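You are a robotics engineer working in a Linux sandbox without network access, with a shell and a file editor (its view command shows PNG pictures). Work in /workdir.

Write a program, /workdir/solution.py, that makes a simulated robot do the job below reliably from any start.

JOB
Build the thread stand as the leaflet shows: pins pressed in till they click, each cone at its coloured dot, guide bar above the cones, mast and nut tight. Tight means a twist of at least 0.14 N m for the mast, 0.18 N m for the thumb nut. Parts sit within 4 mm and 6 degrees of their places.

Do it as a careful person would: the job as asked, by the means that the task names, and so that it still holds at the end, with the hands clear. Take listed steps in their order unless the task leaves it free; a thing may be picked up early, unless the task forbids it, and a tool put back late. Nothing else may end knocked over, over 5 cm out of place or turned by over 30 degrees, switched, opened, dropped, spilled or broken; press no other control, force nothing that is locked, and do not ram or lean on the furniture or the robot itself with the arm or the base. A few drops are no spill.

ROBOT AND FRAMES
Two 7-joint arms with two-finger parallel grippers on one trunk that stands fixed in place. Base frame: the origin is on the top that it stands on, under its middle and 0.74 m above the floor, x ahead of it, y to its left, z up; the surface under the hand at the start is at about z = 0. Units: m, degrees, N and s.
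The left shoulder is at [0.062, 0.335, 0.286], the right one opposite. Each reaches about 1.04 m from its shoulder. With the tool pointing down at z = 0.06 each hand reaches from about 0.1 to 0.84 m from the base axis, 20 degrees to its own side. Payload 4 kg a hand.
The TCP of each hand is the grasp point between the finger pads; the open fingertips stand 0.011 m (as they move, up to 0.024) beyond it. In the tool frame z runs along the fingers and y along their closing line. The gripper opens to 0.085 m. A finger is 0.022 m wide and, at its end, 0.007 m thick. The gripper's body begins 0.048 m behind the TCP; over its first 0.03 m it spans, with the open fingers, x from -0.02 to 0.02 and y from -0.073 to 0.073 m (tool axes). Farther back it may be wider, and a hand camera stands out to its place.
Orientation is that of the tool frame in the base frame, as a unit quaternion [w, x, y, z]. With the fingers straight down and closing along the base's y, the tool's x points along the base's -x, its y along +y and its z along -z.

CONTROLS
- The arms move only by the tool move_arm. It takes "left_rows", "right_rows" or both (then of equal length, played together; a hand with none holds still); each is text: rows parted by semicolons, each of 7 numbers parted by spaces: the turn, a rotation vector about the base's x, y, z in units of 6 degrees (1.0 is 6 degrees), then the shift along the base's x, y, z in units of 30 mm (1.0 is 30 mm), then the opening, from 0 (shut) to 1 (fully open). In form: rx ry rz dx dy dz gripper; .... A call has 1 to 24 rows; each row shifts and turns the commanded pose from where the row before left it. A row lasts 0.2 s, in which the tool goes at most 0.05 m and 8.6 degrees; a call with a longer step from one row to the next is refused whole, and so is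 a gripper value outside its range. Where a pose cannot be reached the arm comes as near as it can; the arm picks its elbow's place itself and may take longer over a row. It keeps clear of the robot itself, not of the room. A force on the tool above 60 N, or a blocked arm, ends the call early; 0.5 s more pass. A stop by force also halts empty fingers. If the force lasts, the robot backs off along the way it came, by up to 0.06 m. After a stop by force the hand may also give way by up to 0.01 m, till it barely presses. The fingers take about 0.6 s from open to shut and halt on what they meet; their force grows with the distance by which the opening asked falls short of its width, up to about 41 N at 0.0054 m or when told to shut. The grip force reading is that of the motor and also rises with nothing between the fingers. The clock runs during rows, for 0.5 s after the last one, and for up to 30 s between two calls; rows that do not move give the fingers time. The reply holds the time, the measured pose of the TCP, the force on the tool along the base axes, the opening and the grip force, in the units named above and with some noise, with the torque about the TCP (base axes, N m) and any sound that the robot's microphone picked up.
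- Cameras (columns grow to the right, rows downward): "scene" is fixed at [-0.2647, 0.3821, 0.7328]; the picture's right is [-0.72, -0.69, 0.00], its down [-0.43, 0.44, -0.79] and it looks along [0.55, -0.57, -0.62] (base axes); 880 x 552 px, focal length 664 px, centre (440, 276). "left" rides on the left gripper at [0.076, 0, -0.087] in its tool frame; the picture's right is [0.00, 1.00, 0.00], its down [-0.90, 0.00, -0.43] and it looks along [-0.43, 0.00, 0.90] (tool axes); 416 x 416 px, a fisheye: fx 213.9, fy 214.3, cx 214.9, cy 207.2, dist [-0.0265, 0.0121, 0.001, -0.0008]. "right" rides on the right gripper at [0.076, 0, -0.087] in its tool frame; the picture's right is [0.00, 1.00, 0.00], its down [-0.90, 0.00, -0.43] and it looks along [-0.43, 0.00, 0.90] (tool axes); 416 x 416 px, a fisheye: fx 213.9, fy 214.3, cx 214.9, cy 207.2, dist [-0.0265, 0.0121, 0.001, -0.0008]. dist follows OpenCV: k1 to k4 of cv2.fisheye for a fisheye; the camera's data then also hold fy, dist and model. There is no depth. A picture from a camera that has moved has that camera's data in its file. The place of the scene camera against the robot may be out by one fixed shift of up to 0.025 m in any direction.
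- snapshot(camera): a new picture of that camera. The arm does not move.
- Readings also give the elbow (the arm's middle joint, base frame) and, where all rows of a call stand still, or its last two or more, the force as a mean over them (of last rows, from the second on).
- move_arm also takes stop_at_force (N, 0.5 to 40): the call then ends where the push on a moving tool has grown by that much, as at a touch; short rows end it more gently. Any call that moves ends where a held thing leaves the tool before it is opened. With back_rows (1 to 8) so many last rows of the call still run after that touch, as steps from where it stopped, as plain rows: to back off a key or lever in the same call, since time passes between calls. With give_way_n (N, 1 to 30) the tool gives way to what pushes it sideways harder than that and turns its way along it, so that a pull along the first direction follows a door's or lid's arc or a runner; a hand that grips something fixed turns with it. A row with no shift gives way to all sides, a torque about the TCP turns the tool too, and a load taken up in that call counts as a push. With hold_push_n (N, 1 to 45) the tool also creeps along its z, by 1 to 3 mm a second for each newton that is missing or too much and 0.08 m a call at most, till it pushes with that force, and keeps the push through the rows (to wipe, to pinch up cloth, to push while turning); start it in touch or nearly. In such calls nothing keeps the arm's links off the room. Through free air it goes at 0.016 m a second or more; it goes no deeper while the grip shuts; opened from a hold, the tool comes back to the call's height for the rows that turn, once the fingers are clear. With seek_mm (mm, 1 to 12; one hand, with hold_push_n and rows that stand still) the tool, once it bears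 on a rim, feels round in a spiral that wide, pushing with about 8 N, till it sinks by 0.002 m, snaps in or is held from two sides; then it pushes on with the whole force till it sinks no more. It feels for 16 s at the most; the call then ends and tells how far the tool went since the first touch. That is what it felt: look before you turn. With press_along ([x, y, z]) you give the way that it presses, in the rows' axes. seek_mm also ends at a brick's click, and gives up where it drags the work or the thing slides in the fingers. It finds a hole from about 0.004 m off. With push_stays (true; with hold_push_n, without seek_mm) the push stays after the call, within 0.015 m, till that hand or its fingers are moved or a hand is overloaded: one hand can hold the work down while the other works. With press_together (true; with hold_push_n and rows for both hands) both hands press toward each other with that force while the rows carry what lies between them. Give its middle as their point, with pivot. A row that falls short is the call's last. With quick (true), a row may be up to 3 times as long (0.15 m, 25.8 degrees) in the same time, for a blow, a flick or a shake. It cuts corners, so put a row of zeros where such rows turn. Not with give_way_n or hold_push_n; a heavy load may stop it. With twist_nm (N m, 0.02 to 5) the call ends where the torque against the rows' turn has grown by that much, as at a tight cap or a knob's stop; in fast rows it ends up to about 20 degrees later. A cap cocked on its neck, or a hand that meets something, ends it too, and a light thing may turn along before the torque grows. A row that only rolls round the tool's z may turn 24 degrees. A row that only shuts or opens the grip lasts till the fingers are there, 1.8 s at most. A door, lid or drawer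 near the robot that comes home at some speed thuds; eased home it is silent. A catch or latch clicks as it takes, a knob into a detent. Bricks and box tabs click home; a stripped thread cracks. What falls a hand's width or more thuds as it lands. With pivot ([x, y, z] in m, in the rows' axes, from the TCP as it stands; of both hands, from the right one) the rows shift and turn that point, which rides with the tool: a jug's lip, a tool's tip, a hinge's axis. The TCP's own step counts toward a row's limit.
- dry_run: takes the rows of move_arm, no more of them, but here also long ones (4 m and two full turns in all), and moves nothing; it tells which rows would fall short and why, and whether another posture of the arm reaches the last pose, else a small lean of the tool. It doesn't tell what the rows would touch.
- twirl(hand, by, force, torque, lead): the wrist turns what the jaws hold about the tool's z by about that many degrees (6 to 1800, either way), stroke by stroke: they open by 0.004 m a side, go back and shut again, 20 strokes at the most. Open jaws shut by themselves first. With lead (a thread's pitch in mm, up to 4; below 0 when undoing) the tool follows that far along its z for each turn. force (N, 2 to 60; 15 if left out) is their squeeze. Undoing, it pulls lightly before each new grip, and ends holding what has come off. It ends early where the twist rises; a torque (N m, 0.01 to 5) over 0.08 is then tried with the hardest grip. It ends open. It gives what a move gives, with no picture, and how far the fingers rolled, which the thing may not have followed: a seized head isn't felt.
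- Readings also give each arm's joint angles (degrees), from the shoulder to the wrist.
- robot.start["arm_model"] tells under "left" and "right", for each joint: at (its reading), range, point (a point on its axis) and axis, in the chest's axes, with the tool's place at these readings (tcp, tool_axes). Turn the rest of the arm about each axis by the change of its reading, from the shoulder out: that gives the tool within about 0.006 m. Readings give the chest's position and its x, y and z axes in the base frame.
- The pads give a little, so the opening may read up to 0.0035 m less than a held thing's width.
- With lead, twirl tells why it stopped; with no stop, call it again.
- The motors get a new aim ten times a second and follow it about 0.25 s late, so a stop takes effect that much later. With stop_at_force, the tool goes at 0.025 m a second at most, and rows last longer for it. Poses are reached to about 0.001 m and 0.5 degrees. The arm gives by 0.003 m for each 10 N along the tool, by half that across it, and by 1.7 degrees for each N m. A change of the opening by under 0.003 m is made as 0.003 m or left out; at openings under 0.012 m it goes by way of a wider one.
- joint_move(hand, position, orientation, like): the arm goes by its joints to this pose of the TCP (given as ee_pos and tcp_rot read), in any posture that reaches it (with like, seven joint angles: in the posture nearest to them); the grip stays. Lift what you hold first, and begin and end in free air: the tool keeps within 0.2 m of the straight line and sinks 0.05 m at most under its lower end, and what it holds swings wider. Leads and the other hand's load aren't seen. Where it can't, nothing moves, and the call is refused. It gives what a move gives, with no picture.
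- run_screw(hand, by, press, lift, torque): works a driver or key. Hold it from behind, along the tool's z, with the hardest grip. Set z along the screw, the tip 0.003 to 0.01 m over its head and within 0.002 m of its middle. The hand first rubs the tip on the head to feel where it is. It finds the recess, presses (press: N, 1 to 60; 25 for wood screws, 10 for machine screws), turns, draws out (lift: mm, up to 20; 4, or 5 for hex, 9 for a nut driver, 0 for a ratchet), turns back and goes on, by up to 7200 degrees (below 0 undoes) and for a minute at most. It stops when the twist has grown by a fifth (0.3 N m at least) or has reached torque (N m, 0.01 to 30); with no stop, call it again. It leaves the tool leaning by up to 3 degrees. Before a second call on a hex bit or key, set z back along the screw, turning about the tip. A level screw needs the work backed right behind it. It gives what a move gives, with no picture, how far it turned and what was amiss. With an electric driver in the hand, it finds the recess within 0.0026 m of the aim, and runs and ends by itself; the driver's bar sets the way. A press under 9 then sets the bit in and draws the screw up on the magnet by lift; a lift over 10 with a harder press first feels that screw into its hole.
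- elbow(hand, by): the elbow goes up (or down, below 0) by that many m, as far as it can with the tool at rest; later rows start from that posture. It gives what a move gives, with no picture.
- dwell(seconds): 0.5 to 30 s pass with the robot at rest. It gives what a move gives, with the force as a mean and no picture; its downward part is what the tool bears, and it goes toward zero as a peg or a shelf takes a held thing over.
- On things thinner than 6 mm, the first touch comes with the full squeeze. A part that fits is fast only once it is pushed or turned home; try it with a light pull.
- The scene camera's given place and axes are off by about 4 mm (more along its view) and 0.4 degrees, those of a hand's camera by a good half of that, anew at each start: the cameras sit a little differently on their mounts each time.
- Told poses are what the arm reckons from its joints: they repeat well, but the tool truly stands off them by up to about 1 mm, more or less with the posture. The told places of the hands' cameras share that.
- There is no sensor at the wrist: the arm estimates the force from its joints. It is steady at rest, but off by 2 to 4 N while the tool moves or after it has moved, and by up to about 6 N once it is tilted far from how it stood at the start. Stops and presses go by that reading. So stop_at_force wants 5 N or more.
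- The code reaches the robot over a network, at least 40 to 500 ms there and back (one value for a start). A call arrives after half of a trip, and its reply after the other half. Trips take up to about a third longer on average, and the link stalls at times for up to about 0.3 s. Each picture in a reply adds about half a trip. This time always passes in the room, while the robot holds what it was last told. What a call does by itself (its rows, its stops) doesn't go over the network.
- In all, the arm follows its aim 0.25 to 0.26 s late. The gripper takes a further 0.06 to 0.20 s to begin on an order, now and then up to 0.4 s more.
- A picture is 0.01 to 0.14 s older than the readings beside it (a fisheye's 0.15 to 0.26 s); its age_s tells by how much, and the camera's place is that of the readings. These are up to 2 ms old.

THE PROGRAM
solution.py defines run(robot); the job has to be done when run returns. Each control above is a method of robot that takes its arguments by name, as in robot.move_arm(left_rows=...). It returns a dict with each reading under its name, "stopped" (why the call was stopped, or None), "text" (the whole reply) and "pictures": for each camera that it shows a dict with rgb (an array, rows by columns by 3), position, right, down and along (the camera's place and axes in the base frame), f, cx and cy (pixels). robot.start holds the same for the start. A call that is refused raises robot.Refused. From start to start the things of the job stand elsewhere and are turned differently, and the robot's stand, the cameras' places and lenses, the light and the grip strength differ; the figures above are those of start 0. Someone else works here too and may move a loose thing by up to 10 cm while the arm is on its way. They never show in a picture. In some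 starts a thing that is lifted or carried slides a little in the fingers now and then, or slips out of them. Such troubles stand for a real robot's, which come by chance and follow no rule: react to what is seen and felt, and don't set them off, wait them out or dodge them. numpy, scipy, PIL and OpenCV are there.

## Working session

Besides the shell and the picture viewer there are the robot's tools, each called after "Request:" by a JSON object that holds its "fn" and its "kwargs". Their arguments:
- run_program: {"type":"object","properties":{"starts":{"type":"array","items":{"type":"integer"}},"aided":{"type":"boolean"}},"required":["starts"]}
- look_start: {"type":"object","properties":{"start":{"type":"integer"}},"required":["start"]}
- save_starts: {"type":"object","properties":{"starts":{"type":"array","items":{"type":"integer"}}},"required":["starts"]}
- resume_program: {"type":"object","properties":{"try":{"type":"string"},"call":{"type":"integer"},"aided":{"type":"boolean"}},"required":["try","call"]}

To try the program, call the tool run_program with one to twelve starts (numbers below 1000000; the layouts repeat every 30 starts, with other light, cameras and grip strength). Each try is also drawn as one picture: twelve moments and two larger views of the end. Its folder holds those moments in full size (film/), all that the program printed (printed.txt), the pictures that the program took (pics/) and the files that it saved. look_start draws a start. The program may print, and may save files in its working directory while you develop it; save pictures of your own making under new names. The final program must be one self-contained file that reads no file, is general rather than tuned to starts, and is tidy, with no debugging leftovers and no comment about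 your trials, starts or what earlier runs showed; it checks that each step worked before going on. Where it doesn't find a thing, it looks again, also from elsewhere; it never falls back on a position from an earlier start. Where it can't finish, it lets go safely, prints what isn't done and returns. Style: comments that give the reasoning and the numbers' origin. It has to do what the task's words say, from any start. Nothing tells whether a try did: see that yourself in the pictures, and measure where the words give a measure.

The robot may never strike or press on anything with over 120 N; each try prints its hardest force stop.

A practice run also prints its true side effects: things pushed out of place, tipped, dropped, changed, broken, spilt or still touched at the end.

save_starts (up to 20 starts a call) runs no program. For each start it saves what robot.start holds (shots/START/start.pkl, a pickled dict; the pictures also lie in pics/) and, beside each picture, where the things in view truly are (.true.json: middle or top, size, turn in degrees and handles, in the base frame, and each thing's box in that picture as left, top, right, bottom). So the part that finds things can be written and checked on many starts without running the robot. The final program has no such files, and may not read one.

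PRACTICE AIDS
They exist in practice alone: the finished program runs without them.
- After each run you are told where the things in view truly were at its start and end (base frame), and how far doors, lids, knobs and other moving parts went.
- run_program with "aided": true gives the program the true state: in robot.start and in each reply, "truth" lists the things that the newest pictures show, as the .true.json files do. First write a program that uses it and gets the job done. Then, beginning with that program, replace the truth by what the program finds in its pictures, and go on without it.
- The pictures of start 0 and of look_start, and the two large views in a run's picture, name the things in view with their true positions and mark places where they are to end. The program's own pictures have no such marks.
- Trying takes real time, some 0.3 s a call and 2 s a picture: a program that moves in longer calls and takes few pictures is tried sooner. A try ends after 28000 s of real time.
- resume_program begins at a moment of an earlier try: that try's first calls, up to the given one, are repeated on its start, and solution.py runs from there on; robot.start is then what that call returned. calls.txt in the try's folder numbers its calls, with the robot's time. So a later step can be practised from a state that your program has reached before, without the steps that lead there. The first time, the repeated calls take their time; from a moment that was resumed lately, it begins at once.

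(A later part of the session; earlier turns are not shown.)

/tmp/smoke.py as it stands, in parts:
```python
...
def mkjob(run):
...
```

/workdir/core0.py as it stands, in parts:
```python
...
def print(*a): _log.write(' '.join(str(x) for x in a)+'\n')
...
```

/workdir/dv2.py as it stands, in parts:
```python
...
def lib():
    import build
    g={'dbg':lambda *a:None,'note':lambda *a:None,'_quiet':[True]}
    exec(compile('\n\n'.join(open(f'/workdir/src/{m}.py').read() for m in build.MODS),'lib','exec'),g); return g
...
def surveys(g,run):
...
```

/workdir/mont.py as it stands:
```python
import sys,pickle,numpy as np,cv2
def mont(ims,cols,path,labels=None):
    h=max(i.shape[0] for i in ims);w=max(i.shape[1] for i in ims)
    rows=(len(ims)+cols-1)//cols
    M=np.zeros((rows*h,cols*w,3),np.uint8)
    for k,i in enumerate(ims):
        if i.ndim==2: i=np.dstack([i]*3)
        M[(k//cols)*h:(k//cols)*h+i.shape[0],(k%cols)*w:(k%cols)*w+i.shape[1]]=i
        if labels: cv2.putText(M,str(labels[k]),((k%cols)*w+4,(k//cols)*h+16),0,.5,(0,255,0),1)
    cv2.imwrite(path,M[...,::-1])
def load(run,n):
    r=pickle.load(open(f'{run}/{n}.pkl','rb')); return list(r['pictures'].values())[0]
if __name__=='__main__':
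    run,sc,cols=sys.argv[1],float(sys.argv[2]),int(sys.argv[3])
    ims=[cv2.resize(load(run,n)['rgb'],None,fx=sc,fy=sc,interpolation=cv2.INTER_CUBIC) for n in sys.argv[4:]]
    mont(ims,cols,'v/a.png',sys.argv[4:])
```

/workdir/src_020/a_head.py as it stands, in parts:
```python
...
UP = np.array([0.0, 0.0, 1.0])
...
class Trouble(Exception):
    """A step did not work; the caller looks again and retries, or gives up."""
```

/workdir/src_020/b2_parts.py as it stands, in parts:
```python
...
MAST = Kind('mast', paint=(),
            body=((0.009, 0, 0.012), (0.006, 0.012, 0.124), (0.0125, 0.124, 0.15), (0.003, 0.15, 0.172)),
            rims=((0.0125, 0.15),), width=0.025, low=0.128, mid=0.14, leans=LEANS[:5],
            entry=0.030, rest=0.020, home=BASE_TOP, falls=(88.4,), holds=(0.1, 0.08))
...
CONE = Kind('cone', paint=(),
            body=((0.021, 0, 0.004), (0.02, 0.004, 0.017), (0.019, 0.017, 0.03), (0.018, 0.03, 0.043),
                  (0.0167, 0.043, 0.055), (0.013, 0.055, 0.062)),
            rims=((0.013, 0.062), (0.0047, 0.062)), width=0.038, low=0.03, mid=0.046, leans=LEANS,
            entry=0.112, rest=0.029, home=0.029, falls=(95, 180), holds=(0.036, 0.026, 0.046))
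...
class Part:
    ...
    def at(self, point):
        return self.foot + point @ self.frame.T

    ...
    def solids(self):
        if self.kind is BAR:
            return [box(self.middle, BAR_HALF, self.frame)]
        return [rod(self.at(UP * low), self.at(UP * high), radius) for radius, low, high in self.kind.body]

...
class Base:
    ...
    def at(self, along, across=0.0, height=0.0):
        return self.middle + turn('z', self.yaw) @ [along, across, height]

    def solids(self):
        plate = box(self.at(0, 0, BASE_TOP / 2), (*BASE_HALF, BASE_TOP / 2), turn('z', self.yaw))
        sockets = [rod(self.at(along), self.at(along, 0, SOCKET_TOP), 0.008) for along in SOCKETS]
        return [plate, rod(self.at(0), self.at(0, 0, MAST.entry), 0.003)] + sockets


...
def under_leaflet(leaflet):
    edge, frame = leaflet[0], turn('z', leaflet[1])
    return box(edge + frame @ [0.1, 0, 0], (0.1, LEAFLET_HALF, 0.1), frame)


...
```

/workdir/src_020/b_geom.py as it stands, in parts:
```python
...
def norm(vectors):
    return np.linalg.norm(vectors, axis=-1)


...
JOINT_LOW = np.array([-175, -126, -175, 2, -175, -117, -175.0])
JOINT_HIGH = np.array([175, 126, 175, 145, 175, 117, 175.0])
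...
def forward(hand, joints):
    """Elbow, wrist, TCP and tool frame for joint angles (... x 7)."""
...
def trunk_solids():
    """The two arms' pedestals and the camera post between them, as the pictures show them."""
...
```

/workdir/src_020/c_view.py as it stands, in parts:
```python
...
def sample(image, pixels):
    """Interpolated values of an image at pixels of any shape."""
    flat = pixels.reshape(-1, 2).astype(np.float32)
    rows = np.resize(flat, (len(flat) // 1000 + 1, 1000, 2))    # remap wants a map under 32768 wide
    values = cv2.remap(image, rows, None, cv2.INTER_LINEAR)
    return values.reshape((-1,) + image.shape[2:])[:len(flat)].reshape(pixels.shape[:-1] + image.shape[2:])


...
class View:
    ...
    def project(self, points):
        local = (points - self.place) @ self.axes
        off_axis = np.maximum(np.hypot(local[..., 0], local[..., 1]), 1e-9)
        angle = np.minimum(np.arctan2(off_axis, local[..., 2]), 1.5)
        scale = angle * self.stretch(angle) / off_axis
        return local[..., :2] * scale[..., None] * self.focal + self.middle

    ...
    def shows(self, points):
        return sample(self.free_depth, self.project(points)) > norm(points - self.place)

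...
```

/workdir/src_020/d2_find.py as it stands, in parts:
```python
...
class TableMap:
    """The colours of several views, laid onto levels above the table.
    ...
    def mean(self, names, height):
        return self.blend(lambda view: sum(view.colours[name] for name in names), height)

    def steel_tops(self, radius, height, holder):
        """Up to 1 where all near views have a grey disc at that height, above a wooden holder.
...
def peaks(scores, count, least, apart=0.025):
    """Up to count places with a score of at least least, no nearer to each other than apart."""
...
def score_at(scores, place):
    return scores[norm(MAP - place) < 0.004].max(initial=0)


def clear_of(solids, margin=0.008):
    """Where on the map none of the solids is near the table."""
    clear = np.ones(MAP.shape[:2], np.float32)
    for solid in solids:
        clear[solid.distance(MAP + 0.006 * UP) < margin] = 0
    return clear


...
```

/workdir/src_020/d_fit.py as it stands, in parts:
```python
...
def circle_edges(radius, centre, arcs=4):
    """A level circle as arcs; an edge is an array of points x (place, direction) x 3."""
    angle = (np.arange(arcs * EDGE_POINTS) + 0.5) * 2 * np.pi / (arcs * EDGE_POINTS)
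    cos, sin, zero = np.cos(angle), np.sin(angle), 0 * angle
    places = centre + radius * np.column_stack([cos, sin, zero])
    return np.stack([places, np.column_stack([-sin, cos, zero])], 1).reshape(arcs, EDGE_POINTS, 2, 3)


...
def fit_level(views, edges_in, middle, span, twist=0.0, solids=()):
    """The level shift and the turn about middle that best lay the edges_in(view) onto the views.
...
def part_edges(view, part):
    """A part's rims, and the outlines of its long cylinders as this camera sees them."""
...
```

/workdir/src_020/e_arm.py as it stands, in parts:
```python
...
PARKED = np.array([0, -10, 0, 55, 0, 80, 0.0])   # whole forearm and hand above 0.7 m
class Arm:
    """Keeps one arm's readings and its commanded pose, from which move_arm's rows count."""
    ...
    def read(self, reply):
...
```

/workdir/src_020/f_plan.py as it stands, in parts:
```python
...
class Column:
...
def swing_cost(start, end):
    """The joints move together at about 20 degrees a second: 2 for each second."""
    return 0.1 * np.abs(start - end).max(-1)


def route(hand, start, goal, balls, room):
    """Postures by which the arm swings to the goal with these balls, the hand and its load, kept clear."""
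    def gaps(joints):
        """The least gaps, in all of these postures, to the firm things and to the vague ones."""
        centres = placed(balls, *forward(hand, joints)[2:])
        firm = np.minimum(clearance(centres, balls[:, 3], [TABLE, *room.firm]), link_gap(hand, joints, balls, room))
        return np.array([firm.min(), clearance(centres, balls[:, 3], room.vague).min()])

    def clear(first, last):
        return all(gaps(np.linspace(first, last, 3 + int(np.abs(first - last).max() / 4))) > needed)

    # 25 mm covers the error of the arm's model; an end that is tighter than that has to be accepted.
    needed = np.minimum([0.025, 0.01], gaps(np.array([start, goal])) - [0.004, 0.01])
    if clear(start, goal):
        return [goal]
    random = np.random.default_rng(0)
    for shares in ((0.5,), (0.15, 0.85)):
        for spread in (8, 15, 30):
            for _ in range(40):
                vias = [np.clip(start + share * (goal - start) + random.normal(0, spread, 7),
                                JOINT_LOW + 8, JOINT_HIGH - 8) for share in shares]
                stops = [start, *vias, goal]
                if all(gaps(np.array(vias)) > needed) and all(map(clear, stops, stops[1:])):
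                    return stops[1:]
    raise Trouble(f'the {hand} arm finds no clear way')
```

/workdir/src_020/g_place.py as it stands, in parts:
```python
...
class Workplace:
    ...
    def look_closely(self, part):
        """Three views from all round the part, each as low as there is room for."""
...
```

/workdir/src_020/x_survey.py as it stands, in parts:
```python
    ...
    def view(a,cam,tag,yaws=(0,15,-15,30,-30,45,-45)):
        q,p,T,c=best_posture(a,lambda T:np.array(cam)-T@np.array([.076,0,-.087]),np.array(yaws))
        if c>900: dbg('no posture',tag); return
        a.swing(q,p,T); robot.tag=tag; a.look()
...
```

View /workdir/v/a.png

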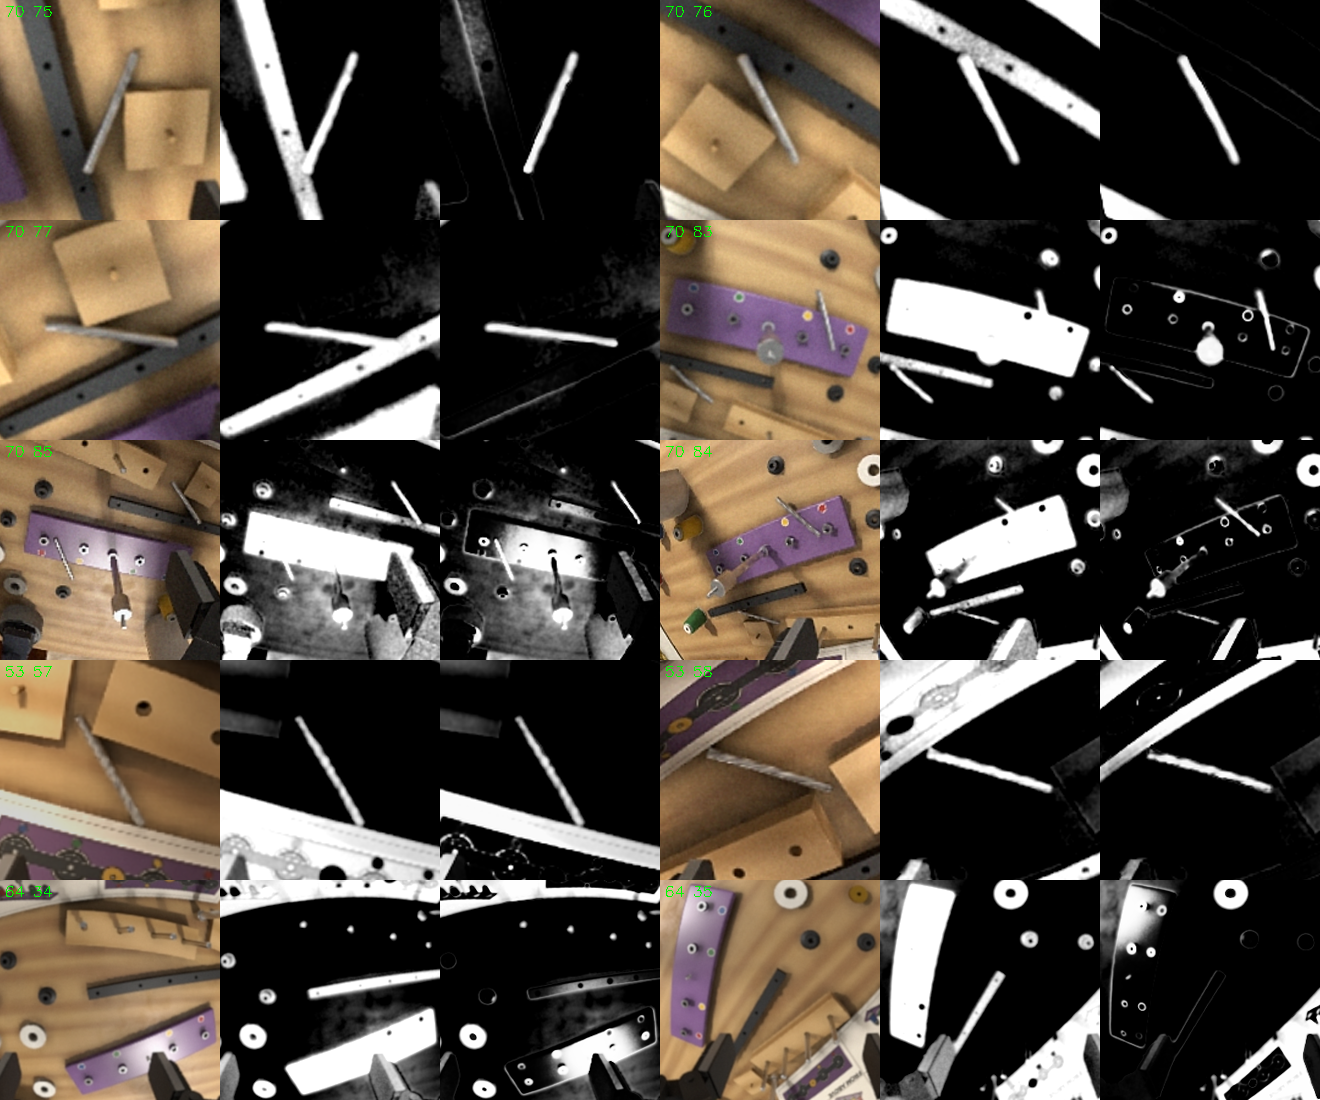

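```bash
cd /workdir && nproc && cat > /tmp/t21.py <<'E'
import sys; sys.path.insert(0,'/workdir')
from dv2 import *
from multiprocessing import Pool
g=lib(); globals().update({k:v for k,v in g.items() if not k.startswith('__')})
cv2.setNumThreads(1)
def cands(table,trust,foot):
    tops = table.steel_tops(MAST.width / 2, foot + MAST.rims[0][1], foot) * trust
    out=[]
    for place in peaks(tops, 8, 0.2):
        mast = Part(MAST, place + foot * UP)
        top = mast.at(UP * MAST.rims[0][1])
        views = sorted((view for view in table.views if view.shows(top[None])[0]),
                       key=lambda view: norm(view.place - top) * (1.5 if view.camera.poor else 1))[:4]
        if len(views) > 1:
            shift, _, outline = fit_level(views, lambda view: part_edges(view, mast), top, 0.008, 0, mast.solids())
            ring = circle_edges(0.008, top + shift)[:, :, 0]
            grey = np.mean([np.clip(sample(view.tint, view.project(ring)).mean() / 0.1, 0, 1) for view in views])
            out.append((round(float(outline * grey * score_at(tops, place)),2),round(float(outline),2),(place+shift)[:2].round(3).tolist()))
    return sorted(out)[::-1][:2]
def one(run):
    s=''
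    for S in surveys(g,run)[:3]:
        if len(S)<6: continue
        t=TableMap(S); trust=clear_of([*trunk_solids(),*S[0].base.solids(),under_leaflet(S[0].leaflet)])
        tr=[x['centre'] for v in S for x in (v.truth or {}).get('things',[]) if 'mast' in x['name']][:1] if isinstance(S[0].truth,dict) else [x['centre'] for v in S for x in (v.truth or []) if 'mast' in x['name']][:1]
        s+=f'{run} k{S[0].k} true {tr}\n   12: {cands(t,trust,0.012)}\n    0: {cands(t,trust,0.0)}\n'
    return s
if __name__=='__main__':
    with Pool(4) as p: print(''.join(p.map(one,['020_start%d'%s for s in (64,65,66,69,70,61,67,68)])))
E
python3 /tmp/t21.py
```

```text
2
020_start64 k0 true [[0.468, -0.045, 0.098]]
   12: [(0.25, 0.29, [0.468, -0.044]), (0.13, 0.2, [0.456, 0.293])]
    0: [(0.18, 0.26, [0.468, -0.044]), (0.1, 0.23, [0.254, 0.394])]
020_start64 k26 true [[0.497, 0.007, 0.086]]
   12: [(0.13, 0.21, [0.441, 0.303]), (0.1, 0.22, [0.055, -0.263])]
    0: [(0.1, 0.23, [0.046, -0.276]), (0.08, 0.22, [0.448, 0.304])]
020_start64 k39 true [[0.497, 0.007, 0.086]]
   12: [(0.22, 0.3, [0.254, 0.382]), (0.13, 0.3, [0.296, 0.333])]
    0: [(0.23, 0.3, [0.254, 0.382]), (0.09, 0.3, [0.297, 0.385])]
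020_start65 k0 true [[0.447, -0.354, 0.098]]
   12: [(0.33, 0.35, [0.447, -0.352]), (0.15, 0.23, [0.229, 0.113])]
    0: [(0.29, 0.34, [0.448, -0.35]), (0.1, 0.25, [0.225, 0.106])]
020_start65 k26 true [[0.416, -0.302, 0.086]]
   12: [(0.16, 0.31, [0.417, -0.299]), (0.14, 0.25, [0.222, 0.12])]
    0: [(0.28, 0.38, [0.417, -0.301]), (0.1, 0.27, [0.217, 0.113])]
020_start65 k39 true [[0.416, -0.302, 0.086]]
   12: [(0.18, 0.26, [0.156, -0.197]), (0.16, 0.32, [0.417, -0.301])]
    0: [(0.29, 0.4, [0.416, -0.301]), (0.12, 0.21, [0.469, 0.153])]
020_start66 k0 true [[0.444, -0.328, 0.098]]
   12: [(0.34, 0.37, [0.444, -0.328]), (0.13, 0.27, [0.227, -0.514])]
    0: [(0.31, 0.37, [0.445, -0.324]), (0.12, 0.28, [0.044, -0.275])]
020_start66 k26 true [[0.502, -0.343, 0.086]]
   12: [(0.24, 0.3, [0.417, -0.584]), (0.14, 0.29, [0.492, -0.329])]
    0: [(0.26, 0.29, [0.418, -0.591]), (0.24, 0.4, [0.501, -0.343])]
020_start66 k39 true [[0.502, -0.343, 0.086]]
   12: [(0.16, 0.28, [0.501, -0.337]), (0.12, 0.22, [0.46, 0.156])]
    0: [(0.31, 0.4, [0.501, -0.343]), (0.17, 0.24, [0.181, -0.317])]
020_start69 k0 true [[0.459, -0.325, 0.098]]
   12: [(0.37, 0.39, [0.458, -0.326]), (0.16, 0.39, [0.188, -0.519])]
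    0: [(0.3, 0.36, [0.459, -0.323]), (0.14, 0.29, [0.04, -0.279])]
020_start69 k26 true [[0.489, -0.273, 0.086]]
   12: [(0.16, 0.31, [0.486, -0.274]), (0.16, 0.26, [0.338, 0.018])]
    0: [(0.35, 0.38, [0.487, -0.274]), (0.11, 0.24, [0.043, -0.276])]
020_start69 k39 true [[0.489, -0.273, 0.086]]
   12: [(0.13, 0.24, [0.191, -0.533]), (0.09, 0.27, [0.221, 0.045])]
    0: [(0.18, 0.37, [0.488, -0.274]), (0.1, 0.27, [0.19, -0.53])]
020_start70 k0 true [[0.408, -0.256, 0.098]]
   12: [(0.26, 0.31, [0.409, -0.256]), (0.16, 0.22, [0.142, -0.479])]
    0: [(0.2, 0.28, [0.408, -0.256]), (0.15, 0.3, [0.208, 0.172])]
020_start70 k26 true [[0.424, -0.313, 0.086]]
   12: [(0.23, 0.3, [0.424, -0.314]), (0.18, 0.27, [0.044, -0.27])]
    0: [(0.34, 0.36, [0.424, -0.314]), (0.21, 0.28, [0.133, -0.468])]
020_start70 k39 true [[0.424, -0.313, 0.086]]
   12: [(0.15, 0.29, [0.425, -0.312]), (0.11, 0.28, [0.206, -0.542])]
    0: [(0.33, 0.36, [0.424, -0.313]), (0.17, 0.32, [0.207, 0.161])]
020_start61 k0 true [[0.457, -0.268, 0.098]]
   12: [(0.27, 0.34, [0.458, -0.269]), (0.08, 0.26, [0.175, -0.089])]
    0: [(0.17, 0.27, [0.46, -0.262]), (0.15, 0.25, [0.172, 0.012])]
020_start61 k32 true [[0.319, -0.148, 0.102]]
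   12: [(0.1, 0.2, [0.042, -0.272]), (0.08, 0.27, [0.165, -0.081])]
    0: [(0.16, 0.24, [0.165, 0.02]), (0.14, 0.24, [0.045, -0.277])]
020_start61 k56 true [[0.319, -0.148, 0.102]]
   12: [(0.07, 0.21, [0.248, -0.314]), (0.06, 0.16, [0.251, -0.481])]
    0: [(0.05, 0.29, [0.458, -0.319]), (0.05, 0.22, [0.034, -0.243])]
020_start67 k0 true [[0.451, -0.173, 0.098]]
   12: [(0.33, 0.35, [0.451, -0.175]), (0.13, 0.2, [0.331, 0.342])]
    0: [(0.2, 0.26, [0.452, -0.179]), (0.11, 0.2, [0.333, 0.34])]
020_start67 k26 true [[0.451, -0.173, 0.098]]
   12: [(0.27, 0.31, [0.45, -0.175]), (0.11, 0.19, [0.324, 0.349])]
    0: [(0.22, 0.28, [0.45, -0.173]), (0.11, 0.25, [0.04, -0.276])]
020_start67 k42 true [[0.178, 0.008, 0.102]]
   12: [(0.14, 0.24, [0.454, 0.252]), (0.12, 0.19, [0.332, 0.329])]
    0: [(0.13, 0.24, [0.453, 0.253]), (0.11, 0.24, [0.272, -0.343])]
020_start68 k0 true [[0.401, -0.333, 0.098]]
   12: [(0.36, 0.39, [0.401, -0.332]), (0.22, 0.28, [0.07, -0.123])]
    0: [(0.28, 0.35, [0.403, -0.329]), (0.11, 0.21, [0.164, -0.488])]
020_start68 k26 true [[0.401, -0.333, 0.098]]
   12: [(0.32, 0.35, [0.401, -0.333]), (0.13, 0.27, [0.063, -0.114])]
    0: [(0.3, 0.34, [0.402, -0.33]), (0.14, 0.25, [0.06, -0.114])]
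020_start68 k41 true [[0.253, -0.173, 0.102]]
   12: [(0.12, 0.21, [0.172, -0.503]), (0.1, 0.25, [0.378, 0.006])]
    0: [(0.09, 0.19, [0.164, -0.504]), (0.07, 0.22, [0.199, 0.109])]
```

```bash
cd /workdir && python3 - <<'E'
import re
p='src/f_plan.py'; s=open(p).read()
i=s.index("    # 25 mm covers the error of the arm's model")
s=s[:i]+'''    # 25 mm covers the error of the arm's model; an end that is tighter than that has to be accepted.
    needed = np.minimum([0.025, 0.01], gaps(np.array([start, goal])) - [0.004, 0.01])
    if clear(start, goal):
        return [goal]
    # Clear swings spread from both ends, ever wider and partly toward the parked posture, till they meet.
    random, trees = np.random.default_rng(0), ([[start]], [[goal]])
    for spread in np.linspace(6, 40, 500):
        via = random.dirichlet([1, 1, 0.4]) @ [start, goal, PARKED] + random.normal(0, spread, 7)
        via = np.clip(via, JOINT_LOW + 8, JOINT_HIGH - 8)
        if all(gaps(via[None]) > needed):
            ways = [next((way for way in sorted(tree, key=lambda way: swing_cost(way[-1], via) + 3 * len(way))[:3]
                          if clear(way[-1], via)), None) for tree in trees]
            if all(ways):
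                return [*ways[0][1:], via, *ways[1][::-1]]
            for tree, way in zip(trees, ways):
                tree += [[*way, via]] if way else []
    raise Trouble(f'the {hand} arm finds no clear way')
'''
open(p,'w').write(s)
E
cat > /tmp/t22.py <<'E'
import sys,time; sys.path.insert(0,'/workdir'); sys.path.insert(0,'/tmp')
import smoke
from smoke import *
from multiprocessing import Pool
cv2.setNumThreads(1)
old={**g}; src=open('/workdir/src_020/f_plan.py').read(); exec(src[src.index('def route'):],old)
def one(run):
    job=mkjob(run); rnd=np.random.default_rng(1); stats=[]
    job.done=job.steps[:rnd.integers(0,17)]
    new=g['route']
    def both(hand,start,goal,balls,room):
        r=[]
        for f in (old['route'],new):
            t=time.time()
            try: w=f(hand,start,goal,balls,room); L=sum(np.abs(a-b).max() for a,b in zip([start,*w],w))
            except Trouble: w=None; L=0
            r+=[len(w) if w else 0,L,time.time()-t]
        stats.append(r)
        if not w: print('FAIL',run,hand,start.round(),goal.round(),forward(hand,start)[2].round(2),forward(hand,goal)[2].round(2))
        return w or [goal]
    g['route']=both
    def swing(self,joints,*a,**k): self.joints=joints
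    Arm.swing=swing; Arm.look=lambda s:1; Arm.set_opening=lambda s,o:None
    for i in range(14):
        place=np.array([rnd.uniform(-0.07,0.5) if i%2 else rnd.uniform(-.07,.1),rnd.uniform(-0.75,0.45),0])
        job.look_closely(Part(CONE,place))
    g['route']=new
    return stats
if __name__=='__main__':
    with Pool(2) as p: S=np.concatenate(p.map(one,['020_start%d'%s for s in (65,67,70,62)]))
    hard=S[(S[:,0]!=1)]
    print(len(S),len(hard),'fail old',(S[:,0]==0).sum(),'new',(S[:,3]==0).sum())
    ok=hard[(hard[:,0]>0)&(hard[:,3]>0)]; print('vias,len,time old/new',ok.mean(0).round(2),'max',hard.max(0).round(1))
E
time python3 /tmp/t22.py
```

```text
191 68 fail old 5 new 0
vias,len,time old/new [  2.05 149.75   0.2    2.75 161.26   0.35] max [  3.  291.9   1.8   6.  327.5   3.5]
real	0m54.090s
user	1m38.339s
sys	0m1.430s
```

```bash
cd /workdir && python3 - <<'E'
p='src/f_plan.py'; s=open(p).read()
a='''            ways = [next((way for way in sorted(tree, key=lambda way: swing_cost(way[-1], via) + 3 * len(way))[:3]
                          if clear(way[-1], via)), None) for tree in trees]
'''
b='''            ways = [way_to(via, *tree) for tree in trees]
'''
assert a in s; s=s.replace(a,b)
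a='''    # 25 mm covers the error'''
b='''    def way_to(via, direct, *others):
        near = sorted(others, key=lambda way: swing_cost(way[-1], via) + 5 * len(way))[:2]
        return next((way for way in [direct, *near] if clear(way[-1], via)), None)

    # 25 mm covers the error'''
s=s.replace(a,b)
open(p,'w').write(s)
E
sed -i 's/default_rng(1)/default_rng(int(run[-2:]))/; s/(65,67,70,62)/(65,67,70,62,61,63,64,68)/' /tmp/t22.py; time python3 /tmp/t22.py
```

```text
FAIL 020_start65 left [  0. -10.   0.  55.   0.  80. -14.] [  93.   57.  -36.   58.   31.   73. -116.] [0.46 0.33 0.74] [-0.13 -0.27  0.11]
FAIL 020_start65 left [ 97.  66. -32.  35.  30.  84.  -2.] [-139.  -20.    0.  130.    0.   71.  139.] [-0.12 -0.34  0.11] [-0.05  0.43  0.27]
FAIL 020_start65 right [  95.   60.  -34.   51.   30.   76. -121.] [-137.  -26.   14.  131.    6.   74.  130.] [-0.13  0.29  0.11] [-0.06 -0.37  0.27]
FAIL 020_start62 right [ 99.  58. -17.  50.  15.  74. -90.] [-113.   17.   -0.  132.   -0.   32.  148.] [-0.11  0.3   0.11] [-0.05 -0.59  0.11]
FAIL 020_start63 left [ 97.  51. -19.  66.  16.  66.  -6.] [  0. -10.   0.  55.   0.  80.  -6.] [-0.1  -0.25  0.11] [0.46 0.33 0.74]
FAIL 020_start61 right [103.  52.  -0.  60.  -0.  67. -88.] [  0. -10.   0.  55.   0.  80. -88.] [-0.08  0.28  0.11] [ 0.46 -0.33  0.74]
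404 165 fail old 40 new 6
vias,len,time old/new [  2.06 148.34   0.24   2.19 150.1    0.37] max [  3.  277.9   2.1   4.  393.9   7.8]
real	2m42.035s
user	5m19.269s
sys	0m1.441s
```

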